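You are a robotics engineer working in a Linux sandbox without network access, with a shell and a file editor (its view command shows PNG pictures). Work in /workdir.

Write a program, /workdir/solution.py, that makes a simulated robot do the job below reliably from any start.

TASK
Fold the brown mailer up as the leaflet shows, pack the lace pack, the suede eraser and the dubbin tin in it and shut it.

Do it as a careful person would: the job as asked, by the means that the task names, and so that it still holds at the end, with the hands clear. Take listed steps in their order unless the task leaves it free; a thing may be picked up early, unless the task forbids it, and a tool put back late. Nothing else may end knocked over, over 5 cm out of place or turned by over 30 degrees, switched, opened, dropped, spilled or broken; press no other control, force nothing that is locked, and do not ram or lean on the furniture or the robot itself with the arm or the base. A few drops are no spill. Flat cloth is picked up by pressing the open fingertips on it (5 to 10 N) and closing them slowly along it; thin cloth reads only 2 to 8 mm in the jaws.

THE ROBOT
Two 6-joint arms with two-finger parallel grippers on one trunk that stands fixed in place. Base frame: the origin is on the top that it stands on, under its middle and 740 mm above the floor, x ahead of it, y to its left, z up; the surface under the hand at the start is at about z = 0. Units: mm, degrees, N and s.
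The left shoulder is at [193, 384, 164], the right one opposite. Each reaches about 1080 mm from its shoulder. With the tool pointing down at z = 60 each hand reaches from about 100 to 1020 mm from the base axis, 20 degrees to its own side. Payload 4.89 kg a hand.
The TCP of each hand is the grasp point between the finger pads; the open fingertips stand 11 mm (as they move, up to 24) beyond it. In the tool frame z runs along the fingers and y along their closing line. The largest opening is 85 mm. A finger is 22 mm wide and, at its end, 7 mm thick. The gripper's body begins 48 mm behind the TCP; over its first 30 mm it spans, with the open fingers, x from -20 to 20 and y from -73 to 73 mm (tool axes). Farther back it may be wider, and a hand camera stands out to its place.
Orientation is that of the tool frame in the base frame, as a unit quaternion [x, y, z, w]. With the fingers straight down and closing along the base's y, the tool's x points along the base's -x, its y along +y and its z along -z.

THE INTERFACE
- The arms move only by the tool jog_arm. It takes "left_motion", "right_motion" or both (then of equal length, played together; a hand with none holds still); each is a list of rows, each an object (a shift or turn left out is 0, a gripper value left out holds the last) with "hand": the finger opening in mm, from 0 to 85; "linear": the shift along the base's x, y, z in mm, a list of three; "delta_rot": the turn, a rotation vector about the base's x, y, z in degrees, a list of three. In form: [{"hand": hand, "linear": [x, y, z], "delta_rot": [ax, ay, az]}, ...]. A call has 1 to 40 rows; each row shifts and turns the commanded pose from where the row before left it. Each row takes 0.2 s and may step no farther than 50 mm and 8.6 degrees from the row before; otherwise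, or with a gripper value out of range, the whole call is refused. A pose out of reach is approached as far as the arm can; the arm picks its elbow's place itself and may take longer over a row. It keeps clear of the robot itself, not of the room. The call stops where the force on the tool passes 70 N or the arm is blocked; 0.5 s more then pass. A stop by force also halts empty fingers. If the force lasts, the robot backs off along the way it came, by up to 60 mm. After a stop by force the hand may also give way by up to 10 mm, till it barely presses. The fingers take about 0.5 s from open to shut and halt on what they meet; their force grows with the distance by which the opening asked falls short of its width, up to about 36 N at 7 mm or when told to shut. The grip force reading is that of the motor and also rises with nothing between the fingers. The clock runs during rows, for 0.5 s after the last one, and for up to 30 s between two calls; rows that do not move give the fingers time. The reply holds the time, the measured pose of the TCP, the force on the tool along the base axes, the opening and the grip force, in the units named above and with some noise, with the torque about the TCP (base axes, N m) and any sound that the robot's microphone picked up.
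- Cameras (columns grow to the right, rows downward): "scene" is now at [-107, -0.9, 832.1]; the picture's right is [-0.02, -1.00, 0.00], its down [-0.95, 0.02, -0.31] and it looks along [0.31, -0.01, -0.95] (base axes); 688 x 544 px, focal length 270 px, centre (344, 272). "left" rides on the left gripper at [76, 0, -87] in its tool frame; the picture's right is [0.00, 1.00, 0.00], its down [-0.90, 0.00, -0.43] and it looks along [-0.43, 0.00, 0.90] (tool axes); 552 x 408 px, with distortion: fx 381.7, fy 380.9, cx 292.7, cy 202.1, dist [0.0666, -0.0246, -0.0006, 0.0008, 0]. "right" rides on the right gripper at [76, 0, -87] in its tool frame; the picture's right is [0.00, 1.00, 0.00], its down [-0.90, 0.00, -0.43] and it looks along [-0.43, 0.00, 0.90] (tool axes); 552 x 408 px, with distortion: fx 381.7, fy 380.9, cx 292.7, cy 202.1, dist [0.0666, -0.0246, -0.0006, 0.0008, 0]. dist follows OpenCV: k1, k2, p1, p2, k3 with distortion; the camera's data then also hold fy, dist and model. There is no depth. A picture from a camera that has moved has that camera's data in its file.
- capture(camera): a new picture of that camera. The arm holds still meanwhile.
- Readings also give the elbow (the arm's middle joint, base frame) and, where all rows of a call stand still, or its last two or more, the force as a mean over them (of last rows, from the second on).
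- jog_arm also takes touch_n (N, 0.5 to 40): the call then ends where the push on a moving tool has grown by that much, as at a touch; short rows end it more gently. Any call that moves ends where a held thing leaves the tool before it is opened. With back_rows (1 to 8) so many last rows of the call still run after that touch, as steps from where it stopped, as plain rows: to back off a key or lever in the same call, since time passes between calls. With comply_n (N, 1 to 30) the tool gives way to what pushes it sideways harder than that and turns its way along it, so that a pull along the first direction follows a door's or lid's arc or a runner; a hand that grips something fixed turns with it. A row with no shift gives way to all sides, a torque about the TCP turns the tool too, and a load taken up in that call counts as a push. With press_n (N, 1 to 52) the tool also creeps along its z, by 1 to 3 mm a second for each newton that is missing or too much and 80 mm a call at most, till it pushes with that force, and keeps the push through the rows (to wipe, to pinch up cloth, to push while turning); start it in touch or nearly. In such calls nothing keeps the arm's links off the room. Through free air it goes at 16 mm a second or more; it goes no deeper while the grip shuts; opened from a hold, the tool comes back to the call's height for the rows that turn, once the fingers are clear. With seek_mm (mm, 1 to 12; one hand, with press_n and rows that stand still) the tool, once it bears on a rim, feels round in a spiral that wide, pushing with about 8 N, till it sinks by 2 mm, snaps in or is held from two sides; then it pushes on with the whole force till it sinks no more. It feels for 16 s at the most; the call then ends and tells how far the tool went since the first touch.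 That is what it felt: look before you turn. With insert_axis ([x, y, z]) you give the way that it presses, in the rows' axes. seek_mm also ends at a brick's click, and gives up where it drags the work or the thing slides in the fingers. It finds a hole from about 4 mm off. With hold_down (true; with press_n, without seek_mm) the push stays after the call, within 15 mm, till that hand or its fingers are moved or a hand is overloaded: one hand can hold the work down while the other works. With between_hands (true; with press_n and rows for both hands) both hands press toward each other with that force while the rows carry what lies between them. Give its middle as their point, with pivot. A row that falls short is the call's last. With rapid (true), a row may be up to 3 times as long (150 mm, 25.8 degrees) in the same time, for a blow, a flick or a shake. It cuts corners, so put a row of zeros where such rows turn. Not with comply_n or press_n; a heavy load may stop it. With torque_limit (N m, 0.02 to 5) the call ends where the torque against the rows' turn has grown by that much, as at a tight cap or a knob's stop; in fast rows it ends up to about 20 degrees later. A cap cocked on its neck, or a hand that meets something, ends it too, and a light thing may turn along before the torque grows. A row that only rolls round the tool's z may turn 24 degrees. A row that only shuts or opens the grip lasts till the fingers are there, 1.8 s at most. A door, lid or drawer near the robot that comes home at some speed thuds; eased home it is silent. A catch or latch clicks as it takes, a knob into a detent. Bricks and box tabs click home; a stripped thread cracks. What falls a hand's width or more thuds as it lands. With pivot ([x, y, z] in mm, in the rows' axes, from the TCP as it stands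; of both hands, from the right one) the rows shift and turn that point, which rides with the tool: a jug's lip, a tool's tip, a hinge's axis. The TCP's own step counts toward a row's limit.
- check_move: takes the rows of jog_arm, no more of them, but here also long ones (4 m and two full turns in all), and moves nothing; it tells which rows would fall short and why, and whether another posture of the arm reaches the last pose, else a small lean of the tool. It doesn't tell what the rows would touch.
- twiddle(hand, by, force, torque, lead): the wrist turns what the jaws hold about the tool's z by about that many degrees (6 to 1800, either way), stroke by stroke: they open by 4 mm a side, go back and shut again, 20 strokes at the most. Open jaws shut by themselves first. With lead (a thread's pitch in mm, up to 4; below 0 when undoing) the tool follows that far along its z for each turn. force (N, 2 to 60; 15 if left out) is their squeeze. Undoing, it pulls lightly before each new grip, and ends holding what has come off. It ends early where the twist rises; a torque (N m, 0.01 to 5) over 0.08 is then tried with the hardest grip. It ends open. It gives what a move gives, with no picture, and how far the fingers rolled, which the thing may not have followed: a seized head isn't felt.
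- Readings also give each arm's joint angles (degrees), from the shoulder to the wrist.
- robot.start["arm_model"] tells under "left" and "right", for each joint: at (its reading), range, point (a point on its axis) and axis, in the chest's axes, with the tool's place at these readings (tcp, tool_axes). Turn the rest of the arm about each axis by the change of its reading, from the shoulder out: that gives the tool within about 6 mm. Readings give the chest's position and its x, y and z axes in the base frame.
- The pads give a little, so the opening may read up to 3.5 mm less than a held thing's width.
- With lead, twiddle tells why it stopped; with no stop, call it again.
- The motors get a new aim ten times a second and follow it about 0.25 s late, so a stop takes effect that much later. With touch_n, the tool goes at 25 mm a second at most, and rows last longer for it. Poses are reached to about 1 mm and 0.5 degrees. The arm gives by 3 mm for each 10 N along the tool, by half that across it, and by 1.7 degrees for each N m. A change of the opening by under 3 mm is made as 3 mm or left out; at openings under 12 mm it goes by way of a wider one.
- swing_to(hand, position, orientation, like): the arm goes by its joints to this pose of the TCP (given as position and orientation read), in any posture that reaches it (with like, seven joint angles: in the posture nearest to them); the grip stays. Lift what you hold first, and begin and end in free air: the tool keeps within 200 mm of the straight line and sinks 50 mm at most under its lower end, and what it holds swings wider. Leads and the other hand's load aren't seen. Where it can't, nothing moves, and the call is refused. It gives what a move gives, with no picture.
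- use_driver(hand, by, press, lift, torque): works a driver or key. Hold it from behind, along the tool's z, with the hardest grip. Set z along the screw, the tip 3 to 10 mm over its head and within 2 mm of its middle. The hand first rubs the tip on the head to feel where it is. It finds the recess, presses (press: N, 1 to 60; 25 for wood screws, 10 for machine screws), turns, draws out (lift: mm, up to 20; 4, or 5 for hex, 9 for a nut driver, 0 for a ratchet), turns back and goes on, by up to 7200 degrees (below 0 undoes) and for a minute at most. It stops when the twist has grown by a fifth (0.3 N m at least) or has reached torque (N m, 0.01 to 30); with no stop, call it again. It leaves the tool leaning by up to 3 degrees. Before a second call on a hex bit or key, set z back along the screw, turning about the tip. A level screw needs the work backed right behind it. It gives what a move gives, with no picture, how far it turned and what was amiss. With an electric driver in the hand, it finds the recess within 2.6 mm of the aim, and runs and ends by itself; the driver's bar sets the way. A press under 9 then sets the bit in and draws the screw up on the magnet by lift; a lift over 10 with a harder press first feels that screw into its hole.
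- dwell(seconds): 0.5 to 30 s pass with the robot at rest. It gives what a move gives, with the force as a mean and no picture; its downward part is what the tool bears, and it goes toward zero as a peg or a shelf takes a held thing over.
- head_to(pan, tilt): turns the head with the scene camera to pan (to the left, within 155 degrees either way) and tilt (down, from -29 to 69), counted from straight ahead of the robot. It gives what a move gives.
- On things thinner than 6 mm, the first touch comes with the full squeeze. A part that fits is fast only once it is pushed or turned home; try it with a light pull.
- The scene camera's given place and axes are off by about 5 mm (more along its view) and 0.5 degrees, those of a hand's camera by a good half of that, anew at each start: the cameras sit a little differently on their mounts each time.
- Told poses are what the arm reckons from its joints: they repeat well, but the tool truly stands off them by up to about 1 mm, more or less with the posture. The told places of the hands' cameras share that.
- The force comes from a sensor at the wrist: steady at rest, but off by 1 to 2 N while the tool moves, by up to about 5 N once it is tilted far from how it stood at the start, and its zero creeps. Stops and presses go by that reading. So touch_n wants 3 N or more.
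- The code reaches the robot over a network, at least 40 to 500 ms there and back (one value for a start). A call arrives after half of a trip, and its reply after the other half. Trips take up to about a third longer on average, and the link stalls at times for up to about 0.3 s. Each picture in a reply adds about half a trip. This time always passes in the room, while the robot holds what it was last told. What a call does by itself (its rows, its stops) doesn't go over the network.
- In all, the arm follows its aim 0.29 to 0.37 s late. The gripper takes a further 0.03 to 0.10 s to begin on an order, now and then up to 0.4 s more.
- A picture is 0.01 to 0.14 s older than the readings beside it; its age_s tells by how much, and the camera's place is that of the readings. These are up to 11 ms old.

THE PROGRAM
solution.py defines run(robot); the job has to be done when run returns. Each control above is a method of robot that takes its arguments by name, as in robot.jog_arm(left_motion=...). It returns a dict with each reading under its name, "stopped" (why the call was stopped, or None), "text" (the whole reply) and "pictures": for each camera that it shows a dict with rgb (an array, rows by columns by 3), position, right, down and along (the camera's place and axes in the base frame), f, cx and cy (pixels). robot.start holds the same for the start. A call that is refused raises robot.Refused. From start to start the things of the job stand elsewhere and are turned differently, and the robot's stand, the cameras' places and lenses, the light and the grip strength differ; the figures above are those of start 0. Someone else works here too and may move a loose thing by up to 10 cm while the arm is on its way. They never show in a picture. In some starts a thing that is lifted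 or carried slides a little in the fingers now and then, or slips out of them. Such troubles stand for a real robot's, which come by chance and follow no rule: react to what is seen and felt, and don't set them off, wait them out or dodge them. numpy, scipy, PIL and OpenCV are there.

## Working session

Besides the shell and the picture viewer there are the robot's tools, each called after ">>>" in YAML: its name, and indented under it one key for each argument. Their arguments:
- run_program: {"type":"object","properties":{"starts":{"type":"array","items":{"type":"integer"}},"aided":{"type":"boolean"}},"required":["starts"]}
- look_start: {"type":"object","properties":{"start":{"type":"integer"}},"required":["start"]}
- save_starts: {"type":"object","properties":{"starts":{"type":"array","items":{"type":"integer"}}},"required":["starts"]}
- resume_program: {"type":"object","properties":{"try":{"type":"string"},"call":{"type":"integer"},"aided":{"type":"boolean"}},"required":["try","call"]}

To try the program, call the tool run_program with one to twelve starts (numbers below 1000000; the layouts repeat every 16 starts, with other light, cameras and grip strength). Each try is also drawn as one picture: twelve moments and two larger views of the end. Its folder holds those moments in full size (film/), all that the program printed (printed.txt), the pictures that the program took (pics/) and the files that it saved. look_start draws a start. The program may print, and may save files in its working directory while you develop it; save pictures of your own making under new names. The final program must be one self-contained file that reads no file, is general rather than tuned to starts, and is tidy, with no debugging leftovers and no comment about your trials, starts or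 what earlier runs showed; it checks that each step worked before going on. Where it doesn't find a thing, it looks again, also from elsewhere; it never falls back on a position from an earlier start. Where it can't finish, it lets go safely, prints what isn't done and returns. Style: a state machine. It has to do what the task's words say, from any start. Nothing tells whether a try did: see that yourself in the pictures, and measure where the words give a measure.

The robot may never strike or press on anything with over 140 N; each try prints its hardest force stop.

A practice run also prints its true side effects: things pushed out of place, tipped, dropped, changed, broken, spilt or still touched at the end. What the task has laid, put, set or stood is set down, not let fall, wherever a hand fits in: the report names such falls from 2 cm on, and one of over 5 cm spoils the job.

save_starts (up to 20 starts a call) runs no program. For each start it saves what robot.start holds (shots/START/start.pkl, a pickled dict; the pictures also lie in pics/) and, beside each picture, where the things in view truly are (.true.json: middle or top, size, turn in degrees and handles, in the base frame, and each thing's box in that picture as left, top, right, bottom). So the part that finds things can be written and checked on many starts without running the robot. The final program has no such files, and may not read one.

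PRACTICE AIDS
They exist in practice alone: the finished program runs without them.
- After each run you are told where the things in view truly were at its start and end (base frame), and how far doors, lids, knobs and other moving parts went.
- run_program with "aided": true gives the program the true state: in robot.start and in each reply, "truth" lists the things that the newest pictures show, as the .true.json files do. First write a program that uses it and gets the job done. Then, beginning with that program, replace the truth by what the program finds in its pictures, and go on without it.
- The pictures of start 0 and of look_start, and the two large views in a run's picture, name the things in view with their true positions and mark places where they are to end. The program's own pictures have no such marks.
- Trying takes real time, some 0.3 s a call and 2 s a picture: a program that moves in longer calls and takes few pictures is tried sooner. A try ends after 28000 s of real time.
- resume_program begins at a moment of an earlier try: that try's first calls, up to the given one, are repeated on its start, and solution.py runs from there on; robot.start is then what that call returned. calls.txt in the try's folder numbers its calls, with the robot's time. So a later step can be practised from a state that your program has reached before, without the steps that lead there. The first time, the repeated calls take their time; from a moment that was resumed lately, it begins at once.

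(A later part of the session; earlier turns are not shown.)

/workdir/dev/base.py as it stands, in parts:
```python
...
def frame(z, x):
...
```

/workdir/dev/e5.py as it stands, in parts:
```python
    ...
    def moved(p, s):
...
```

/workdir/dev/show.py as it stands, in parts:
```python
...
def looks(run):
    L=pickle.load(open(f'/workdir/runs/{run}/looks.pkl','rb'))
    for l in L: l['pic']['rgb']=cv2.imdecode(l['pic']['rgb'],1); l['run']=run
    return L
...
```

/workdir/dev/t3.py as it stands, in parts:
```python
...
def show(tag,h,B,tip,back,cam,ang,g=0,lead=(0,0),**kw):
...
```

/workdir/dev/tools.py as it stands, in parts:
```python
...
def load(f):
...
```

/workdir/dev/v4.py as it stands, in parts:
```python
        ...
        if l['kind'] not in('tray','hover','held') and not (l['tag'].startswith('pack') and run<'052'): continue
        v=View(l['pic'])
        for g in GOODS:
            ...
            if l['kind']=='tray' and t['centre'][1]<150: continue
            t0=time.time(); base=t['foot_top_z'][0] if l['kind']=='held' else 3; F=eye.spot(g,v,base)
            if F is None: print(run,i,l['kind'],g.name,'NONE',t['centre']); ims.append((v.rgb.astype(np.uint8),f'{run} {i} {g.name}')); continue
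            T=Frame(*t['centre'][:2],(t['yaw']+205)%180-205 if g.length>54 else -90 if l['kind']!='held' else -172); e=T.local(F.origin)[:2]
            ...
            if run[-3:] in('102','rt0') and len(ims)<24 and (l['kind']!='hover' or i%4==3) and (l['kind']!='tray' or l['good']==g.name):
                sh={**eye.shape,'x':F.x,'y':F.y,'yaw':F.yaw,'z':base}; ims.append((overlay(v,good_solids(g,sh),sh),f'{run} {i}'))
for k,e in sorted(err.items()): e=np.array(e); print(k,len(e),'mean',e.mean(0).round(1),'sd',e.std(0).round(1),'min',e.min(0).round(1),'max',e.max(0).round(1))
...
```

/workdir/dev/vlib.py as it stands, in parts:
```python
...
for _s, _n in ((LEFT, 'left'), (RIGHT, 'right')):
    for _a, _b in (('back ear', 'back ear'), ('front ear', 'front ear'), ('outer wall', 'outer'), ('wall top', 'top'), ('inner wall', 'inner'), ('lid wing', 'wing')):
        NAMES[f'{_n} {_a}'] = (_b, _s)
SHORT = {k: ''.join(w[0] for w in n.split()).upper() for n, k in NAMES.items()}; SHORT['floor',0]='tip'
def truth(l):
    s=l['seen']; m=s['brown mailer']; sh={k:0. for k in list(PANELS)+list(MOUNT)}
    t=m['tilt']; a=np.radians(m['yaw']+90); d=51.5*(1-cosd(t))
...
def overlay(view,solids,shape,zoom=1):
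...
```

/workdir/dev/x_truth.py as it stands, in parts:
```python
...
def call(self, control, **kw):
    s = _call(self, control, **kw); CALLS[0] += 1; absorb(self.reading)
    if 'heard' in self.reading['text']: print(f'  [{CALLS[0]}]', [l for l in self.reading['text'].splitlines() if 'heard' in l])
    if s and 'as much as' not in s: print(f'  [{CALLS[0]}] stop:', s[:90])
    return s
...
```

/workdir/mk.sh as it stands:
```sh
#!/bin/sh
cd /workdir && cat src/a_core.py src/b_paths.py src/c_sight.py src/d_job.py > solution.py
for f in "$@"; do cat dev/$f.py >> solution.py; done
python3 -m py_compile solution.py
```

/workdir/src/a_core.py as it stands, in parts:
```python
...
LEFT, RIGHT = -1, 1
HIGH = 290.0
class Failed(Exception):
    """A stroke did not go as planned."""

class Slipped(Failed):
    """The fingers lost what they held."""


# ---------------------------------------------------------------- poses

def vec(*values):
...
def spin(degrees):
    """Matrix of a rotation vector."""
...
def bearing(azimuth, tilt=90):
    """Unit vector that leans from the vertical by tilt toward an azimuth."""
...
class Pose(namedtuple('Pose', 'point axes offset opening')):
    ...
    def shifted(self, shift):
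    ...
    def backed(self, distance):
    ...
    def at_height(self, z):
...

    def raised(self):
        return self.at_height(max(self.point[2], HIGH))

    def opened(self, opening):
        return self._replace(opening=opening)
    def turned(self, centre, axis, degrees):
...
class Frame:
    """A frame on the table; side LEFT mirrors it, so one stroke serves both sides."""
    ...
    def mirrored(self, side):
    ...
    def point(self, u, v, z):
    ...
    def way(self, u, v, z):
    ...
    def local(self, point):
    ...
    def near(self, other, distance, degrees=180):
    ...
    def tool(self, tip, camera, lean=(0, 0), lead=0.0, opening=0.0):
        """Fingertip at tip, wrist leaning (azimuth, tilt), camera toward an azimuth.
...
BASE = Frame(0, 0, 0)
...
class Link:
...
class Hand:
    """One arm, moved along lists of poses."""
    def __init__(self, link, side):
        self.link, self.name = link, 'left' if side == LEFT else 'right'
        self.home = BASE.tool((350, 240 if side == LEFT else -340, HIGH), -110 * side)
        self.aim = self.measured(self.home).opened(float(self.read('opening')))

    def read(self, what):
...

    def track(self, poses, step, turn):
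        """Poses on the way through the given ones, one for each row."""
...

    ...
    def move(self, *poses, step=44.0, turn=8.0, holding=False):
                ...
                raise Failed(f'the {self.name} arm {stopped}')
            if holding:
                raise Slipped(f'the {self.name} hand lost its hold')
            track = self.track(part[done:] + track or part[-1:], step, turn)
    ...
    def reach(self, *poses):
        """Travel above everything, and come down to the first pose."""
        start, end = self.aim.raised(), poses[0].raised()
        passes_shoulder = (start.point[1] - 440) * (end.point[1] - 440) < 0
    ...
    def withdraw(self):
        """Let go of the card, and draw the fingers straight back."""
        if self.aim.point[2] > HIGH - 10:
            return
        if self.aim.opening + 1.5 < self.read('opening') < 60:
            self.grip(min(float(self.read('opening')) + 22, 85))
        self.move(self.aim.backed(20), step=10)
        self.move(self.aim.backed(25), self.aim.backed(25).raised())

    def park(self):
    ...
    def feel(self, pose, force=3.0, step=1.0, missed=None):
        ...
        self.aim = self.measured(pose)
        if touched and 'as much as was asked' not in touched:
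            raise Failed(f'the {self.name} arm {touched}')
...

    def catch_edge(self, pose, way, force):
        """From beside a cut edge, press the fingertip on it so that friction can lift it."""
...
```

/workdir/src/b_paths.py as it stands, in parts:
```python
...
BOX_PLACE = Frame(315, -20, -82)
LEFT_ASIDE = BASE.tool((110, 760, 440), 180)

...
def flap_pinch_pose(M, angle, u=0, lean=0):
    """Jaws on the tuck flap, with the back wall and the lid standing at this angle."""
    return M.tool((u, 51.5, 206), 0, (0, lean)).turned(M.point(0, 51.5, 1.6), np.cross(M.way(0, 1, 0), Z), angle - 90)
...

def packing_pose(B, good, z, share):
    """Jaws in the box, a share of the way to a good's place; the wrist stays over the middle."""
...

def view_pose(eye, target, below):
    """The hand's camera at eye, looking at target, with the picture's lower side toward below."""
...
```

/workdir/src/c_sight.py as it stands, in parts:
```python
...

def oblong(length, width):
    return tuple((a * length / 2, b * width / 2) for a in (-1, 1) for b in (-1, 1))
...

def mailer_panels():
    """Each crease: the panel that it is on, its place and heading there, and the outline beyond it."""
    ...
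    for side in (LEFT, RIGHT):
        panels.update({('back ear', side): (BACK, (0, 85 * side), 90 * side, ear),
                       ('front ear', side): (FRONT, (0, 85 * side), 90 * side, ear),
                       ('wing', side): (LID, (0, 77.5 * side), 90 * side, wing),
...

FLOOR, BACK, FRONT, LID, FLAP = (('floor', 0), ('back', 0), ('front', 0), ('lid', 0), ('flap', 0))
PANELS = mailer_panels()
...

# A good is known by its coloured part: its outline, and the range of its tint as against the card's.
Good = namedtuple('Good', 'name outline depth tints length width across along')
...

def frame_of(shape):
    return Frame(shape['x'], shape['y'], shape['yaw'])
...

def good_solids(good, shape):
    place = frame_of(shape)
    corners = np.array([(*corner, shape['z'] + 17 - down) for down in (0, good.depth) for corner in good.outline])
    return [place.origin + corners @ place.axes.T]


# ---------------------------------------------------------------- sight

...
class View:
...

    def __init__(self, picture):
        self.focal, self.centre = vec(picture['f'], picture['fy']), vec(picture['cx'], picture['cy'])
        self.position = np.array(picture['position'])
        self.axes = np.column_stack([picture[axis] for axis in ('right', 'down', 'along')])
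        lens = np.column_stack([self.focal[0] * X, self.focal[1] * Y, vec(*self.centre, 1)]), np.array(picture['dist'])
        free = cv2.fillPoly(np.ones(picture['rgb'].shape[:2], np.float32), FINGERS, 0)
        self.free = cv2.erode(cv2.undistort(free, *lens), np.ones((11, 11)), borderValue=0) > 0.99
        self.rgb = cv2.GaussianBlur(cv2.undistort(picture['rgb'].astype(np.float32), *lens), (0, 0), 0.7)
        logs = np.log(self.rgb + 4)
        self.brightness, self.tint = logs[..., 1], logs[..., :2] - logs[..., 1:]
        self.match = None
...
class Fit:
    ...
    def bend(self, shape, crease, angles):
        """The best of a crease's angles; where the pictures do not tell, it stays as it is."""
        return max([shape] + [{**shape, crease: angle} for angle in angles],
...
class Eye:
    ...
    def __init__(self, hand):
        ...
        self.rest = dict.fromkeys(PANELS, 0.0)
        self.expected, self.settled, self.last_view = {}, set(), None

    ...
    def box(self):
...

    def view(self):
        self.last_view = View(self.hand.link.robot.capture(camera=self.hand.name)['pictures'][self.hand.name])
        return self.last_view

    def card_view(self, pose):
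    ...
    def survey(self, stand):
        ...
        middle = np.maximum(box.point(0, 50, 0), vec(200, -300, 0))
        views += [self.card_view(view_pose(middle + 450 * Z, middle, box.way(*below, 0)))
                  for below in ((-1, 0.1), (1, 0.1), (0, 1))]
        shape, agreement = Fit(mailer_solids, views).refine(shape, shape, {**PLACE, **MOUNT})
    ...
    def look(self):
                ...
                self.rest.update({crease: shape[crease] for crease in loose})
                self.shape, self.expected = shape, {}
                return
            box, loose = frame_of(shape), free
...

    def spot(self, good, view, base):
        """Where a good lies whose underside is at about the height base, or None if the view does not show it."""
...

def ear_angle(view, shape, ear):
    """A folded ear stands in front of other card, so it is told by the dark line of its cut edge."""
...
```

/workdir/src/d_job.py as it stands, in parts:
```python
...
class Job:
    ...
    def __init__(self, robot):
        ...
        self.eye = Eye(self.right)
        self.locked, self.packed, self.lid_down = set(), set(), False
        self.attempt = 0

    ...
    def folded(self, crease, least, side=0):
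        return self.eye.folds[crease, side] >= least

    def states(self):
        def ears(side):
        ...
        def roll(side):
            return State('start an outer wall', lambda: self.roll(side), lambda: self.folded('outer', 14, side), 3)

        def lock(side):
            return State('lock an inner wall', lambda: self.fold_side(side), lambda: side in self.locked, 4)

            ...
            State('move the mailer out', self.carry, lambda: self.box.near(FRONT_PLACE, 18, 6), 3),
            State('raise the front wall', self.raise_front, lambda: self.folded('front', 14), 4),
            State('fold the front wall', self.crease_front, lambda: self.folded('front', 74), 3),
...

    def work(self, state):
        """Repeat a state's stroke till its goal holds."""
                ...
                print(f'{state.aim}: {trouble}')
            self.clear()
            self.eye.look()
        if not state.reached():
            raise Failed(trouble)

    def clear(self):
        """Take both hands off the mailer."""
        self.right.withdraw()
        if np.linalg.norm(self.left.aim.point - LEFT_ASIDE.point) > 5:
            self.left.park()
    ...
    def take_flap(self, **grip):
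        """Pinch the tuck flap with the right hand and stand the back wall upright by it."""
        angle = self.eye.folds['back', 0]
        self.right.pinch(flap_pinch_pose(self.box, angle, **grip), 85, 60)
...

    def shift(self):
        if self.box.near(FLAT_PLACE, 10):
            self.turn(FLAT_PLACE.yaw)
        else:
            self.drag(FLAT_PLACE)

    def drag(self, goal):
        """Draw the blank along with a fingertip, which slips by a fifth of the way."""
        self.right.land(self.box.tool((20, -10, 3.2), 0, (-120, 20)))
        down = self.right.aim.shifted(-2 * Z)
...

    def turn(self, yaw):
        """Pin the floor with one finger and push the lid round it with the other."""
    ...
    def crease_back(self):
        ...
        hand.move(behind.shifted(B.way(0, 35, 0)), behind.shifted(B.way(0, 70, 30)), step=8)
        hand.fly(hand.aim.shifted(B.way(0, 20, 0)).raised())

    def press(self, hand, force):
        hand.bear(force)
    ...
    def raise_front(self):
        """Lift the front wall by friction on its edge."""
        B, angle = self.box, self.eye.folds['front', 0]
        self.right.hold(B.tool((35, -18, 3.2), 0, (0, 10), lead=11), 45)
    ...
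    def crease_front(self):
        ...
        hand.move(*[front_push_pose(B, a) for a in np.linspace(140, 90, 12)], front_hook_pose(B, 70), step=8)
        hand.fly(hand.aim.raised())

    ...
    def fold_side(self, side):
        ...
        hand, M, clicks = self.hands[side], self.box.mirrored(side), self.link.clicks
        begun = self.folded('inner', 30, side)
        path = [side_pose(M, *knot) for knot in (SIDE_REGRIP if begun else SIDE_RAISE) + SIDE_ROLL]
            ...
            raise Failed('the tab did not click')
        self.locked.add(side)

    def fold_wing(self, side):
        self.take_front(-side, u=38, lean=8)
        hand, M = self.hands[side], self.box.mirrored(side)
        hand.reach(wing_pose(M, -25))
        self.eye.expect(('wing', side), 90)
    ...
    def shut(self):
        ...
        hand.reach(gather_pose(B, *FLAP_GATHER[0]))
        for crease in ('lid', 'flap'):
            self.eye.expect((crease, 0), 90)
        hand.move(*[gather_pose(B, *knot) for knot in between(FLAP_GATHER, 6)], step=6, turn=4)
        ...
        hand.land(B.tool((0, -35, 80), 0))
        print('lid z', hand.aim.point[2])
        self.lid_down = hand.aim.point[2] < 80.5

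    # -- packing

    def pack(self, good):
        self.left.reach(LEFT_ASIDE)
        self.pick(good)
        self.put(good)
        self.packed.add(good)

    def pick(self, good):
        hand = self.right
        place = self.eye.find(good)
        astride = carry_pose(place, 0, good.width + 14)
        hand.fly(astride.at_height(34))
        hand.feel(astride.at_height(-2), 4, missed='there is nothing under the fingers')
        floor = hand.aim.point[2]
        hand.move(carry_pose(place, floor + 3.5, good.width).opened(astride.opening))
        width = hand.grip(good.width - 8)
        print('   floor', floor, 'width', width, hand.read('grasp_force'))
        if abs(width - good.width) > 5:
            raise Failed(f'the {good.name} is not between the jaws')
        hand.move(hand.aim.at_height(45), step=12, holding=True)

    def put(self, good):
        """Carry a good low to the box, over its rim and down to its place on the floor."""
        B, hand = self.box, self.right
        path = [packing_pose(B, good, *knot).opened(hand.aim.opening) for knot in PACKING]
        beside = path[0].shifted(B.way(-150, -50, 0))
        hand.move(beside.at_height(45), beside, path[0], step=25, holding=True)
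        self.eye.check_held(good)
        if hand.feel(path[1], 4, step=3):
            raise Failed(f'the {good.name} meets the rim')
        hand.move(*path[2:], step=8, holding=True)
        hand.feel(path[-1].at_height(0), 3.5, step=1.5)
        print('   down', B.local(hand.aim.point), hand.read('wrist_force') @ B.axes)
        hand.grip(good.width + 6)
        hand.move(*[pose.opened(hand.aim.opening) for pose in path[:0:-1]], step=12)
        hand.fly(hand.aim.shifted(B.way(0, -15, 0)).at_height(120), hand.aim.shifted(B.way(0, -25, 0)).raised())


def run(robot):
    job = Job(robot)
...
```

```bash
cd /workdir; cp -r src src_ctx5; python3 - <<'E'
import re
# ---------- core
s=open('src/a_core.py').read()
s=s.replace('''class Slipped(Failed):
    """The fingers lost what they held."""


''','')
s=s.replace('''    def raised(self):
        return self.at_height(max(self.point[2], HIGH))

''','')
s=s.replace('''        self.home = BASE.tool((350, 240 if side == LEFT else -340, HIGH), -110 * side)
''','''        self.home = BASE.tool((350, 240 if side == LEFT else -340, HIGH), -110 * side)
        self.lowest = HIGH if side == LEFT else 130
''')
s=s.replace('''    def track(self, poses, step, turn):''','''    def raised(self, pose):
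        """The pose at the height of travel, which for the right hand sinks under the left arm."""
        return pose.at_height(max(pose.point[2], np.interp(pose.point[1], [130, 220], [HIGH, self.lowest])))

    def holds(self):
        """Whether something keeps the jaws apart."""
        return self.aim.opening + 1.5 < self.read('opening')

    def track(self, poses, step, turn):''')
s=s.replace('''            if holding:
                raise Slipped(f'the {self.name} hand lost its hold')''','''            if holding and not self.holds():
                raise Failed(f'the {self.name} hand lost its hold')''')
s=s.replace("start, end = self.aim.raised(), poses[0].raised()","start, end = self.raised(self.aim), self.raised(poses[0])")
s=s.replace('''        if self.aim.point[2] > HIGH - 10:
            return
        if self.aim.opening + 1.5 < self.read('opening') < 60:
            self.grip(min(float(self.read('opening')) + 22, 85))
        self.move(self.aim.backed(20), step=10)
        self.move(self.aim.backed(25), self.aim.backed(25).raised())
''','''        if self.raised(self.aim).point[2] < self.aim.point[2] + 10:
            return
        if self.holds():
            self.grip(min(float(self.read('opening')) + 22, 85))
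        self.move(self.aim.backed(20), step=10)
        self.move(self.aim.backed(25), self.raised(self.aim.backed(25)))
''')
s=s.replace('''    def catch_edge(self''','''    def drag(self, pose, shift):
        """Draw what lies under the fingertip along; the fingertip slips by a fifth of the way."""
        self.land(pose)
        down = self.aim.shifted(-2 * Z)
        self.move(down, down, down.shifted(1.25 * shift), step=5)

    def catch_edge(self''')
open('src/a_core.py','w').write(s)

# ---------- paths
s=open('src/b_paths.py').read()
s=s.replace('''LEFT_ASIDE =''','''SPARE_PLACE = Frame(225, 115, -90)
LEFT_ASIDE =''')
i=s.index('def packing_pose'); j=s.index('def view_pose')
s=s[:i]+'''def packing_pose(B, u, v, z, opening):
    """Fingertips in the box, rolled so that the wrist stays over its middle."""
    pose = B.tool((u, v, z), -90, (-90, 12), opening=opening)
    return pose.turned(pose.point, B.way(0, 1, 0), -u / 2)


'''+s[j:]
open('src/b_paths.py','w').write(s)

# ---------- sight
s=open('src/c_sight.py').read()
i=s.index('def oblong'); j=s.index('def mailer_panels')
s=s[:i]+'''def block(along, across, up):
    return np.array([(a, b, c) for a in along for b in across for c in up], float)


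'''+s[j:]
i=s.index('# A good is known'); j=s.index('def frame_of')
s=s[:i]+'''# A good is known by its coloured solids and their range of tint, counted from the card's; its place in
# the box is at (u, v), and length leaves room for the eraser's bare end whichever way it points.
Good = namedtuple('Good', 'name solids tints length width u v')
SLEEVE = [block((-22, 22), across, up)
          for across, up in [((-14.5, 14.5), (16, 17)), ((-14.5, -14), (2, 17)), ((14, 14.5), (2, 17))]]
TIN_LID = [np.array([26.7 * bearing(a) + z * Z for a in range(0, 360, 18) for z in (10, 17)])]
GOODS = (Good('lace pack', [block((-45, 45), (-16, 16), (0, 17))], ((-0.2, 0.4), (0.2, 9)), 90, 32, -48, 2.5),
         Good('suede eraser', SLEEVE, ((-9, -0.25), (-0.42, 9)), 84, 29, 49, 2),
         Good('dubbin tin', TIN_LID, ((0.25, -9), (9, 0.08)), 54, 54, 1, 2))


'''+s[j:]
i=s.index('def good_solids'); j=s.index('# ---------------------------------------------------------------- sight')
s=s[:i]+'''def good_solids(good, shape):
    place = frame_of(shape)
    return [place.point(0, 0, shape['z']) + solid @ (place.axes @ spin(shape['tilt'] * Y)).T for solid in good.solids]


'''+s[j:]
s=s.replace('''    def __init__(self, picture):
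''','''    def __init__(self, picture, zoom=1.0):
''')
s=s.replace('''        self.focal, self.centre = vec(picture['f'], picture['fy']), vec(picture['cx'], picture['cy'])
''','''        focal, centre = vec(picture['f'], picture['fy']), vec(picture['cx'], picture['cy'])
        self.focal, self.centre = zoom * focal, zoom * (centre + 0.5) - 0.5
''')
s=s.replace('''        lens = np.column_stack([self.focal[0] * X, self.focal[1] * Y, vec(*self.centre, 1)]), np.array(picture['dist'])
        free = cv2.fillPoly(np.ones(picture['rgb'].shape[:2], np.float32), FINGERS, 0)
        self.free = cv2.erode(cv2.undistort(free, *lens), np.ones((11, 11)), borderValue=0) > 0.99
        self.rgb = cv2.GaussianBlur(cv2.undistort(picture['rgb'].astype(np.float32), *lens), (0, 0), 0.7)
        logs = np.log(self.rgb + 4)
''','''        lens = np.column_stack([focal[0] * X, focal[1] * Y, vec(*centre, 1)]), np.array(picture['dist'])
        layers = np.dstack([picture['rgb'], cv2.fillPoly(np.ones(picture['rgb'].shape[:2]), FINGERS, 0)])
        layers = cv2.resize(cv2.undistort(np.float32(layers), *lens), None, None, zoom, zoom, cv2.INTER_AREA)
        self.free = cv2.erode(layers[..., 3], np.ones((11, 11)), borderValue=0) > 0.99
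        self.rgb = cv2.GaussianBlur(layers[..., :3], (0, 0), 0.7)
        logs = np.log(self.rgb + 4)
''')
s=s.replace('''    def view(self):
        self.last_view = View(self.hand.link.robot.capture(camera=self.hand.name)['pictures'][self.hand.name])
        return self.last_view
''','''    def view(self, zoom=1.0):
        return View(self.hand.link.robot.capture(camera=self.hand.name)['pictures'][self.hand.name], zoom)
''')
s=s.replace("self.expected, self.settled, self.last_view = {}, set(), None","self.expected, self.settled, self.overview = {}, set(), None")
s=s.replace("self.shape, self.expected = shape, {}\n","self.shape, self.expected, self.overview = shape, {}, view\n")
s=s.replace('''        views += [self.card_view(view_pose(middle + 450 * Z, middle, box.way(*below, 0)))
                  for below in ((-1, 0.1), (1, 0.1), (0, 1))]''','''        views += [self.card_view(view_pose(middle + z * Z, middle, box.way(*below, 0)))
                  for z, below in ((450, (-1, 0.1)), (450, (1, 0.1)), (260, (0, 1)))]''')
i=s.index('    def spot(self'); j=s.index('def ear_angle')
s=s[:i]+'''    def spot(self, good, view, base=4.0, play=1.0):
        """Where a good is whose underside is near the height base; None if the view does not show it."""
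        tint = view.tint - self.tint
        inside = np.minimum(tint - good.tints[0], good.tints[1] - tint).min(axis=2)
        view.match = cv2.morphologyEx(np.clip(inside / 0.1, -1, 1), cv2.MORPH_CLOSE, np.ones((5, 5))) * view.free
        fit, best, place = Fit(lambda trial: good_solids(good, trial), [view]), 0.45, None
        _, _, blobs, middles = cv2.connectedComponentsWithStats(np.uint8(view.match > 0))
        for area, middle in zip(blobs[1:, cv2.CC_STAT_AREA], middles[1:]):
            x, y, _ = view.locate(middle, base + 14, self.shape)
            shape = {**self.shape, 'x': x, 'y': y, 'yaw': -90, 'z': base, 'tilt': 0}
            if 0.2 < area / max(view.paint(fit.model(shape), shape).sum(), 1) < 2:
                shape = fit.place(fit.place(shape, range(0, 180, 10), 21), range(-6, 7, 3), 9)
                shape, agreement = fit.refine(shape, shape, {**PLACE, 'z': play, 'tilt': play})
                if agreement > best:
                    yaw = (shape['yaw'] + 205) % 180 - 205 if good.length > good.width else -90
                    best, place = agreement, Frame(shape['x'], shape['y'], yaw)
        return place

    def in_box(self, good):
        """Where the last look showed a good inside the box, or None."""
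        place = self.spot(good, self.overview)
        return place if place and (np.abs(self.box.local(place.origin)[:2]) < (80, 50)).all() else None

    def find(self, good):
        """Search the tray, then the table round the box."""
        for eye, target, below in (((150, 90, 300), (130, 260, 0), Y), ((190, 40, 430), (240, 120, 0), X),
                                   ((200, -85, 470), (250, -85, 0), X)):
            self.hand.reach(view_pose(vec(*eye), vec(*target), below))
            place = self.spot(good, self.view())
            if place:
                self.hand.reach(carry_pose(place, 120, 85))
                return self.follow(good, place)
        raise Failed(f'the {good.name} is not in sight')

    def follow(self, good, place):
        """Come down over a good, looking again till it stays where it was seen."""
        for z in (120, 60, 60, 60):
            self.hand.fly(carry_pose(place, z, 85))
            before, place = place, self.spot(good, self.view())
            if not place:
                break
            if z == 60 and place.near(before, 5):
                return place
        raise Failed(f'the {good.name} has been moved')

    def overhang(self, good):
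        """How far the held good's middle is from the fingertips, in the base frame."""
        tips = self.hand.aim.point
        place = self.spot(good, self.view(0.5), tips[2] - 6, 4)
        if not place or np.linalg.norm((place.origin - tips)[:2]) > 16:
            raise Failed(f'the {good.name} has slid in the jaws')
        return (place.origin - tips) * (1, 1, 0)


'''+s[j:]
open('src/c_sight.py','w').write(s)

# ---------- job
s=open('src/d_job.py').read()
s=s.replace("self.eye.folds['back', 0]","self.eye.shape[BACK]").replace("self.eye.folds['front', 0]","self.eye.shape[FRONT]")
s=s.replace("('back', 0)","BACK").replace("('front', 0)","FRONT").replace("('flap', 0)","FLAP")
s=s.replace("self.eye.folds[crease, side]","self.eye.shape[crease, side]")
s=re.sub(r"self\.eye\.box = (.*)",r"self.eye.expect_at(\1)",s)
s=s.replace("self.locked, self.packed, self.lid_down = set(), set(), False\n        self.attempt = 0","self.locked, self.lid_down, self.attempt = set(), False, 0")
i=s.index('    def states(self):'); j=s.index('    def work(self')
s=s[:i]+'''    def stowed(self, good):
        """Whether a good lies in the box, clear of where the wings and the tuck flap come down."""
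        place = self.eye.in_box(good)
        return bool(place) and not self.stowage_fault(good, place).any()

    def stowage_fault(self, good, place):
        """The least shift (u, v) that would bring a good within bounds."""
        u, v, _ = self.box.local(place.origin)
        half = np.abs(self.box.axes.T @ place.axes)[:2, :2] @ (good.length / 2, good.width / 2)
        half_u, half_v = half if good.length > good.width else (good.width / 2,) * 2
        return vec(np.clip(u, half_u - 75, 75 - half_u) - u, max(half_v - 46.5 - v, 0))

    def is_shut(self):
        return self.lid_down and self.folded('flap', 75) and all(self.folded('wing', 80, side) for side in self.hands)

    def states(self):
        def ears(side):
            return State(f'fold the {self.hands[side].name} ears in', lambda: self.fold_ears(side),
                         lambda: self.folded('back ear', 45, side) and self.folded('front ear', 78, side), 3)

        def roll(side):
            return State(f'start the {self.hands[side].name} wall', lambda: self.roll(side),
                         lambda: self.folded('outer', 10, side), 3)

        def lock(side):
            return State(f'lock the {self.hands[side].name} wall', lambda: self.fold_side(side),
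                         lambda: side in self.locked, 4)

        def pack(good):
            return State(f'pack the {good.name}', lambda: self.pack(good), lambda: self.stowed(good), 7)

        def wing(side):
            return State(f'fold the {self.hands[side].name} wing', lambda: self.fold_wing(side),
                         lambda: self.folded('wing', 84, side), 3)

        return [
            State('find the mailer', self.survey, lambda: self.eye.found, 3),
            State('lift the lid off the table', self.raise_lid, lambda: self.folded('back', 11), 4),
            State('make room round the mailer', self.shift, lambda: self.box.near(FLAT_PLACE, 10, 5), 9),
            State('raise the lid', self.raise_lid, lambda: self.folded('back', 27), 3),
            State('fold the back wall', self.crease_back, lambda: self.folded('back', 70), 3),
            State('move the mailer out', self.carry, lambda: self.box.near(FRONT_PLACE, 18, 6), 4),
            State('raise the front wall', self.raise_front, lambda: self.folded('front', 14), 4),
            State('fold the front wall', self.crease_front, lambda: self.folded('front', 74), 3),
            ears(RIGHT), ears(LEFT), roll(LEFT), lock(LEFT), roll(RIGHT), lock(RIGHT),
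            State('set the box ready', self.set_ready, lambda: self.box.near(BOX_PLACE, 12, 4), 3),
            *map(pack, GOODS),
            State('set the goods right', self.repack, lambda: all(map(self.stowed, GOODS)), 4),
            wing(LEFT), wing(RIGHT),
            State('fold the tuck flap', self.crease_flap, lambda: self.folded('flap', 35), 3),
            State('shut the lid', self.shut, self.is_shut, 3),
        ]

'''+s[j:]
s=s.replace('''            self.clear()
            self.eye.look()
''','''            self.clear()
            if self.eye.found:
                self.eye.look()
''')
i=s.index('    def shift(self):'); j=s.index('    def turn(self')
s=s[:i]+'''    def shift(self):
        B = self.box
        if B.near(FLAT_PLACE, 10):
            self.turn(FLAT_PLACE.yaw)
        else:
            self.right.drag(B.tool((20, -10, 3.2), 0, (-120, 20)), FLAT_PLACE.origin - B.origin)
            self.eye.expect_at(Frame(FLAT_PLACE.x, FLAT_PLACE.y, B.yaw))

'''+s[j:]
s=s.replace('''        self.right.withdraw()
        self.eye.survey()''','''        self.eye.survey(vec(*[(200, -85), (260, -200), (260, 40)][self.attempt], 0))''')
s=s.replace('''        self.eye.expect(BACK, 82)
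''','''        self.expect_wall('back', 82)
''').replace('''        self.eye.expect(FRONT, 86)
''','''        self.expect_wall('front', 86)
''')
s=s.replace('''    def press(self, hand, force):''','''    def expect_wall(self, wall, angle):
        """Pushing a wall far over bends its ears back a little."""
        self.eye.expect((wall, 0), angle)
        for side in self.hands:
            self.eye.expect((wall + ' ear', side), -15)

    def press(self, hand, force):''')
s=s.replace("hand.fly(hand.aim.shifted(B.way(0, 20, 0)).raised())","hand.fly(hand.raised(hand.aim.shifted(B.way(0, 20, 0))))").replace("hand.fly(hand.aim.raised())","hand.fly(hand.raised(hand.aim))")
s=s.replace("begun = self.folded('inner', 30, side)","begun = self.eye.shape['top', side] + self.eye.shape['inner', side] > 60")
s=s.replace('''        self.locked.add(side)
''','''        self.locked.add(side)
        for crease, angle in (('back ear', 90), ('front ear', 90), ('outer', 90), ('top', 88), ('inner', 90)):
            self.eye.settle((crease, side), angle)
        for crease in (BACK, FRONT):
            self.eye.settle(crease, 87 + 1.5 * len(self.locked))
''')
s=s.replace('''        self.eye.expect(FLAP, 47)
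''','''        self.eye.expect(LID, -6)
        self.eye.expect(FLAP, 47)
''')
s=s.replace('''        for crease in ('lid', 'flap'):
            self.eye.expect((crease, 0), 90)''','''        for crease in (LID, FLAP, ('wing', LEFT), ('wing', RIGHT)):
            self.eye.expect(crease, 90)''')
s=s.replace("        print('lid z', hand.aim.point[2])\n","")
i=s.index('    # -- packing'); j=s.index('def run(robot)')
s=s[:i]+'''    # -- packing

    def pack(self, good):
        place = self.eye.in_box(good)
        if not self.box.near(BOX_PLACE, 30, 12):
            self.set_ready()
        elif place:
            self.nudge(good, place)
        else:
            self.left.reach(LEFT_ASIDE)
            try:
                self.pick(good)
                self.put(good)
            except Failed:
                self.set_aside(good)
                raise

    def repack(self):
        self.pack(next(good for good in GOODS if not self.stowed(good)))

    def pick(self, good):
        hand = self.right
        place = self.eye.find(good)
        astride = carry_pose(place, 0, good.width + 13)
        hand.fly(astride.at_height(34))
        calm = hand.read('torque')
        hand.feel(astride.at_height(-2), 4, missed='there is nothing under the fingers')
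        if hand.aim.point[2] > 11:
            hand.move(hand.aim.shifted(-2 * Z))
            self.draw_clear(good, place, np.sign((calm - hand.read('torque')) @ place.way(1, 0, 0)))
            raise Failed(f'there is no room for the fingers beside the {good.name}')
        hand.move(carry_pose(place, hand.aim.point[2] + 3.5, good.width).opened(astride.opening))
        if abs(hand.grip(good.width - 8) - good.width) > 5:
            hand.grip(astride.opening)
            raise Failed(f'the {good.name} is not between the jaws')
        hand.move(hand.aim.at_height(45), step=12, holding=True)

    def draw_clear(self, good, place, side):
        """Slide a good toward its free side, unless the finger met it because it has been moved."""
        self.right.move(self.right.aim.at_height(60))
        if self.eye.follow(good, place).near(place, 5):
            self.right.drag(carry_pose(place, 21, 0), place.way(0, 14 * side, 0))

    def put(self, good):
        """Carry a good low to the box, over its rim and down to its place on the floor."""
        B, hand = self.box, self.right

        def path(v):
            return [packing_pose(B, share * good.u, v, z, good.width).opened(hand.aim.opening) for z, share in PACKING]

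        above = path(good.v)[0]
        beside = above.shifted(B.way(-150, -50, 0))
        hand.move(beside.at_height(45), beside, above, step=25, holding=True)
        v = good.v - self.eye.overhang(good) @ B.way(0, 1, 0)
        hand.move(path(v)[0], holding=True)
        if hand.feel(path(v)[1], 4, step=3):
            raise Failed(f'the {good.name} meets the rim')
        hand.move(*path(v)[2:], step=8, holding=True)
        hand.feel(path(v)[-1].at_height(0), 3.5, step=1.5)
        hand.grip(good.width + 6)
        hand.move(*path(v)[:0:-1], step=12)
        hand.fly(hand.aim.shifted(B.way(0, -15, 0)).at_height(120), hand.raised(hand.aim.shifted(B.way(0, -25, 0))))

    def set_aside(self, good):
        """Set what the jaws still hold down on the table beside the box."""
        hand = self.right
        if hand.holds():
            spare = carry_pose(SPARE_PLACE, 100, good.width).opened(hand.aim.opening)
            hand.move(hand.aim.at_height(100), spare, spare.at_height(35), step=20)
            hand.feel(spare.at_height(-2), 3.5, step=1.5)
            hand.grip(good.width + 14)

    def nudge(self, good, place):
        """Hold the box down and draw a good that lies in it clear of the walls."""
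        B, fault = self.box, self.stowage_fault(good, place)
        u, v, _ = B.local(place.origin)
        self.right.park()
        self.left.hold(side_hold_pose(B.mirrored(LEFT)), 15)
        self.right.drag(packing_pose(B, u, v, 20, 0), B.way(*(fault + np.sign(fault) * (4, 2.5)), 0))


'''+s[j:]
open('src/d_job.py','w').write(s)
E
cat > dev/x_log.py <<'E'


# ================================================================ DEV (logging only; truth, if any, is only printed)
import pickle
np.set_printoptions(precision=1, suppress=True)
NAMES = {'back wall': ('back', 0), 'front wall': ('front', 0), 'lid': ('lid', 0), 'tuck flap': ('flap', 0)}
for _s, _n in ((LEFT, 'left'), (RIGHT, 'right')):
    for _a, _b in (('back ear', 'back ear'), ('front ear', 'front ear'), ('outer wall', 'outer'), ('wall top', 'top'), ('inner wall', 'inner'), ('lid wing', 'wing')):
        NAMES[f'{_n} {_a}'] = (_b, _s)
SHORT = {k: ''.join(w[0] for w in n.split()).upper() for n, k in NAMES.items()}
LOOKS = []; SEEN = {}; CALLS = [0]; TAG = ['']; JOB = []; AG = [0]; SAID = {}


def absorb(rep):
    for t in rep.get('truth') or []:
        SEEN[t['name'].replace('brown mailer ', '')] = dict(t, call=CALLS[0])


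_call = Link.call
def call(self, control, **kw):
    s = _call(self, control, **kw); CALLS[0] += 1; absorb(self.reading)
    for l in self.reading['text'].splitlines():
        if 'heard' in l: print(f'  [{CALLS[0]}]', l)
    if s and 'as much as' not in s: print(f'  [{CALLS[0]}] stop:', s[:70])
    return s
Link.call = call


def view(self, zoom=1.0):
    hand = self.hand; rep = hand.link.robot.capture(camera=hand.name); CALLS[0] += 1; absorb(rep)
    pic = dict(rep['pictures'][hand.name]); rec = dict(pic, rgb=cv2.imencode('.png', pic['rgb'])[1])
    rec = dict(pic=rec, zoom=zoom, kind='', tag=TAG[0], call=CALLS[0], seen=dict(SEEN), tips=hand.aim.point, eye={k: (v.copy() if hasattr(v, 'copy') else v) for k, v in vars(self).items() if k not in ('hand', 'overview')}, locked=set(JOB[0].locked))
    pickle.dump(rec, open('looks.pkl', 'ab'))
    return View(pic, zoom)
Eye.view = view


def fresh(name):
    return SEEN[name] if name in SEEN and SEEN[name]['call'] == CALLS[0] else None


_refine = Fit.refine
def refine(self, *a):
    r = _refine(self, *a); AG[0] = r[1]; return r
Fit.refine = refine

_look = Eye.look
def look(self):
    n = CALLS[0]
    try: _look(self)
    finally:
        s = self.shape; t = SEEN.get('brown mailer'); out = []
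        for name, k in NAMES.items():
            tr = fresh(name); off = tr and abs(tr['now'] - s[k]) > 4
            if (abs(s[k] - SAID.get(k, 0)) > 3 and k not in self.settled) or (off and abs(tr['now'] - SAID.get((k, 't'), 999)) > 3):
                out.append(f"{SHORT[k]}={s[k]:.0f}" + (f"/{tr['now']:.0f}" if tr else '')); SAID[k] = s[k]
                if tr: SAID[k, 't'] = tr['now']
        err = f" e{vec(s['x'] - t['centre'][0], s['y'] - t['centre'][1], s['yaw'] - t['yaw'])}" if t else ''
        print(f"[{CALLS[0]}] {self.hand.link.reading['time_s']:.0f}s {TAG[0]}: ({s['x']:.0f},{s['y']:.0f},{s['yaw']:.0f}){err} ag{AG[0]:.2f}", *out)
        if TAG[0].startswith(('pack', 'set the goods')):
            P = [(g, self.in_box(g)) for g in GOODS]
            print('    in box', *[f"{g.name[:4]}{self.box.local(p.origin)[:2]}{(p.yaw - self.box.yaw) % 180 - 90:.0f}" + (f"/{self.box.local(vec(*SEEN[g.name]['centre']))}" if g.name in SEEN else '') for g, p in P if p])
Eye.look = look

_follow = Eye.follow
def follow(self, good, place):
    p = _follow(self, good, place); t = SEEN.get(good.name)
    if not p.near(place, 5) or t: print(f'    [{CALLS[0]}] {good.name} {place.origin[:2]} -> {p.origin[:2]} {p.yaw:.0f} ag{AG[0]:.2f}', t and p.local(vec(*t['centre']))[:2] if t else '')
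    return p
Eye.follow = follow

_overhang = Eye.overhang
def overhang(self, good):
    o = _overhang(self, good); t = SEEN.get(good.name)
    print(f'    [{CALLS[0]}] overhang', (o @ self.box.axes)[:2], f'ag{AG[0]:.2f}', ((vec(*t['centre']) - self.hand.aim.point) @ self.box.axes, t['tilt']) if t else '')
    return o
Eye.overhang = overhang

_land = Hand.land
def land(self, *a):
    _land(self, *a)
    if TAG[0].startswith('shut') and self.name == 'right': print('    lid z', round(self.aim.point[2], 1))
Hand.land = land

_work = Job.work
def work(self, state):
    TAG[0] = state.aim; JOB[:] = [self]; _work(self, state)
    if state.aim.startswith('find'): print('    mount', np.round([self.eye.shape[k] for k in MOUNT], 2).tolist())
Job.work = work
E
cat > dev/x_resume.py <<'E'


# ---- resume hook: the eye's state is given as text (a logged look's 'eye' entry)
def resume(robot, eye, locked=()):
    robot.start = robot.dwell(seconds=0.5); absorb(robot.start)
    job = Job(robot); JOB[:] = [job]
    for k, v in eye.items(): setattr(job.eye, k, v)
    job.locked |= set(locked)
    return job


def play(job, first, last=None):
    states = job.states(); names = [s.aim for s in states]
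    ix = lambda a: a if a is None or isinstance(a, int) else next(i for i, n in enumerate(names) if a in n)
    for state in states[ix(first):ix(last)]:
        try: job.work(state)
        except Failed as failure:
            print(f'Could not {state.aim}: {failure}.'); return False
    return True
E
python3 - <<'E'
s=open('/workdir/dev/show.py').read()
s=s.replace("""    L=pickle.load(open(f'/workdir/runs/{run}/looks.pkl','rb'))
""","""    f=open(f'/workdir/runs/{run}/looks.pkl','rb'); L=[]
    while f.peek(1):
        r=pickle.load(f); L+=r if isinstance(r,list) else [r]
""")
s=s.replace("""f"{i} {L[i]['kind']} {L[i]['tag']}\"""","""f"{i} c{L[i]['call']} {L[i]['tag']}\"""")
open('/workdir/dev/show.py','w').write(s)
s=open('/workdir/dev/v4.py').read()
s=s.replace("v=View(l['pic'])","v=View(l['pic'],.5 if l['kind']=='held' else 1)").replace("else 3; F=eye.spot(g,v,base)","else 4; F=eye.spot(g,v,base,4 if l['kind']=='held' else 1)").replace("'z':base}","'z':base,'tilt':0}").replace("ims.append((overlay(v,good_solids(g,sh),sh)","ims.append((overlay(v,good_solids(g,sh),sh,2 if l['kind']=='held' else 1)").replace("ims.append((v.rgb.astype(np.uint8)","ims.append((l['pic']['rgb']")
open('/workdir/dev/v4.py','w').write(s)
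E
./mk.sh x_log && python3 dev/v4.py; grep -n "raised()" src/*.py
```

```text
052_start107 8 held lace pack NONE [283.0, 40.0, 100.0]
('dubbin tin', 'held') 9 mean [0.9 0.3 0.  0. ] sd [0.8 0.5 0.  0. ] min [-0.4 -0.5  0.   0. ] max [2.1 0.9 0.  0. ]
('dubbin tin', 'hover') 18 mean [-0.8  0.2  0.   0.1] sd [0.4 0.3 0.  0. ] min [-1.9 -0.6  0.   0. ] max [0.4 0.8 0.  0.1]
('dubbin tin', 'look') 2 mean [-0.8 -0.4  0.   0.1] sd [1.2 0.9 0.  0. ] min [-2.  -1.3  0.   0.1] max [0.4 0.6 0.  0.1]
('dubbin tin', 'tray') 29 mean [-0.5 -0.1  0.   0.1] sd [0.6 0.4 0.  0. ] min [-1.5 -0.7  0.   0. ] max [0.7 1.1 0.  0.1]
('lace pack', 'held') 9 mean [-2.6  0.4 -0.1  0. ] sd [0.7 0.5 0.3 0. ] min [-3.8 -0.3 -0.4  0. ] max [-1.6  1.4  0.6  0. ]
('lace pack', 'hover') 20 mean [-1.7  0.3  0.2  0.1] sd [0.5 0.6 0.4 0. ] min [-2.6 -0.8 -0.2  0. ] max [-0.4  1.5  0.9  0.1]
('lace pack', 'look') 6 mean [0.9 0.1 0.3 0.1] sd [0.5 0.2 0.8 0. ] min [-0.  -0.  -0.5  0.1] max [1.4 0.4 1.7 0.1]
('lace pack', 'tray') 25 mean [-1.8  0.6  0.1  0. ] sd [0.6 0.7 0.4 0. ] min [-2.8 -0.6 -0.5  0. ] max [-0.7  1.9  0.9  0.1]
('suede eraser', 'held') 9 mean [ 3.3  0.2 -0.4  0. ] sd [0.4 0.4 0.6 0. ] min [ 2.7 -0.6 -1.4  0. ] max [4.2 0.8 0.8 0. ]
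('suede eraser', 'hover') 20 mean [6.6 0.4 0.2 0.1] sd [0.4 0.5 0.4 0. ] min [ 5.8 -0.9 -0.4  0.1] max [7.3 1.1 0.9 0.1]
('suede eraser', 'look') 4 mean [8.  0.5 0.1 0.1] sd [0.2 0.4 0.6 0. ] min [ 7.8 -0.  -0.8  0.1] max [8.3 1.  0.8 0.1]
('suede eraser', 'tray') 27 mean [6.9 0.4 0.4 0.1] sd [0.4 0.7 0.5 0. ] min [ 6.1 -0.8 -0.7  0. ] max [7.6 1.5 1.3 0.1]
```

```bash
cd /workdir; python3 - <<'E'
s=open('src/c_sight.py').read()
s=s.replace("[((-14.5, 14.5), (16, 17)), ((-14.5, -14), (2, 17)), ((14, 14.5), (2, 17))]","[((-14.2, 14.2), (16, 17)), ((-14.2, -14), (2, 17)), ((14, 14.2), (2, 17))]")
s=s.replace("[block((-45, 45), (-16, 16), (0, 17))], ((-0.2, 0.4), (0.2, 9))","[block((-44.7, 44.7), (-15.7, 15.7), (1, 17))], ((-0.2, 0.3), (0.2, 9))")
s=s.replace('''        """How far the held good's middle is from the fingertips, in the base frame."""
        tips = self.hand.aim.point
        place = self.spot(good, self.view(0.5), tips[2] - 6, 4)
        if not place or np.linalg.norm((place.origin - tips)[:2]) > 16:
            raise Failed(f'the {good.name} has slid in the jaws')
        return (place.origin - tips) * (1, 1, 0)
''','''        """How far the held good's middle is from the fingertips; where glare hides it, touch has to tell."""
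        tips = self.hand.aim.point
        place = self.spot(good, self.view(0.5), tips[2] - 5.5, 2)
        overhang = (place.origin - tips) * (1, 1, 0) if place else np.zeros(3)
        if np.linalg.norm(overhang) > 16:
            raise Failed(f'the {good.name} has slid in the jaws')
        return overhang
''')
open('src/c_sight.py','w').write(s)
E
sed -i "s/4 if l\['kind'\]=='held' else 1)/2 if l['kind']=='held' else 1)/" dev/v4.py; python3 dev/v4.py; python3 - <<'E'
import sys; sys.path.insert(0,'/workdir/dev')
from show import *
for r in ('052_start102','052_start107','051_start0'):
    for l in looks(r):
        if l['kind']=='held': t=l['seen'][l['good']]; print(t['centre'],t['tilt'],t['foot_top_z'],l['tcp'])
E
```

```text
('dubbin tin', 'held') 9 mean [0.5 0.3 0.  0. ] sd [0.8 0.5 0.  0. ] min [-0.9 -0.5  0.   0. ] max [1.9 1.  0.  0. ]
('dubbin tin', 'hover') 18 mean [-0.8  0.2  0.   0.1] sd [0.4 0.3 0.  0. ] min [-1.9 -0.6  0.   0.1] max [0.4 0.8 0.  0.1]
('dubbin tin', 'look') 2 mean [-0.8 -0.4  0.   0.1] sd [1.2 0.9 0.  0. ] min [-2.  -1.3  0.   0.1] max [0.4 0.6 0.  0.1]
('dubbin tin', 'tray') 29 mean [-0.5 -0.1  0.   0.1] sd [0.6 0.4 0.  0. ] min [-1.5 -0.7  0.   0.1] max [0.7 1.1 0.  0.1]
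('lace pack', 'held') 10 mean [-0.8  0.2  0.1  0. ] sd [0.7 0.6 0.3 0. ] min [-2.  -0.7 -0.2  0. ] max [0.1 1.2 0.6 0. ]
('lace pack', 'hover') 20 mean [-0.5  0.3  0.2  0.1] sd [0.5 0.5 0.4 0. ] min [-1.4 -0.7 -0.2  0.1] max [1.  1.4 0.9 0.1]
('lace pack', 'look') 6 mean [ 2.5 -0.6  0.   0.1] sd [0.3 0.6 1.2 0. ] min [ 2.1 -1.2 -1.2  0.1] max [2.8 0.6 2.3 0.1]
('lace pack', 'tray') 25 mean [-1.1  0.5  0.2  0.1] sd [0.6 0.6 0.4 0. ] min [-2.2 -0.5 -0.3  0.1] max [0.1 1.8 1.  0.1]
('suede eraser', 'held') 9 mean [ 4.9  0.2 -0.4  0. ] sd [0.5 0.4 0.5 0. ] min [ 4.4 -0.6 -1.1  0. ] max [6.1 0.8 0.7 0. ]
('suede eraser', 'hover') 20 mean [7.2 0.4 0.2 0.1] sd [0.4 0.5 0.4 0. ] min [ 6.3 -0.9 -0.5  0.1] max [7.8 1.1 1.  0.1]
('suede eraser', 'look') 4 mean [ 8.   0.6 -0.3  0.1] sd [0.2 0.3 0.5 0. ] min [ 7.7  0.2 -0.9  0.1] max [8.2 0.9 0.2 0.1]
('suede eraser', 'tray') 27 mean [6.9 0.4 0.3 0.1] sd [0.4 0.7 0.4 0. ] min [ 6.2 -1.  -0.3  0.1] max [7.7 1.4 1.2 0.1]
[283.0, 40.0, 100.0] 0 [92.0, 108.0] [278.1  39.1 120.6]
[283.0, 41.0, 100.0] 0 [92.0, 109.0] [279.2  39.8 121.2]
[281.0, 40.0, 100.0] 0 [91.0, 108.0] [277.5  39.9 117.4]
[283.0, 40.0, 100.0] 0 [92.0, 109.0] [277.5  39.8 120.6]
[285.0, 40.0, 100.0] 0 [91.0, 108.0] [279.   39.8 120.5]
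[282.0, 40.0, 100.0] 0 [91.0, 109.0] [278.2  39.3 117.5]
[317.0, -20.0, 100.0] 0 [92.0, 109.0] [312.5 -21.2 120.4]
[318.0, -20.0, 100.0] 0 [91.0, 108.0] [313.7 -20.6 120.7]
[317.0, -20.0, 100.0] 0 [91.0, 109.0] [312.4 -21.2 117.3]
```

```bash
cd /workdir; sed -i "s/((-0.2, 0.3), (0.2, 9))/((-0.2, 0.38), (0.2, 9))/; s/tips\[2\] - 5.5, 2)/tips[2] - 6, 2)/" src/c_sight.py; python3 dev/v4.py | grep -i "lace\|NONE"; ./mk.sh x_log
```

```text
('lace pack', 'held') 10 mean [-1.2  0.3 -0.   0. ] sd [0.7 0.6 0.3 0. ] min [-2.3 -0.7 -0.5  0. ] max [-0.3  1.2  0.6  0. ]
('lace pack', 'hover') 20 mean [-0.7  0.3  0.2  0.1] sd [0.5 0.5 0.4 0. ] min [-1.5 -0.7 -0.2  0.1] max [0.8 1.4 0.9 0.1]
('lace pack', 'look') 6 mean [ 1.5 -0.1  0.4  0.1] sd [1.1 0.4 1.1 0. ] min [-0.2 -0.5 -0.7  0.1] max [2.4 0.6 2.6 0.1]
('lace pack', 'tray') 25 mean [-1.2  0.5  0.2  0.1] sd [0.6 0.7 0.4 0. ] min [-2.3 -0.6 -0.3  0.1] max [0.  1.8 1.  0.1]
```

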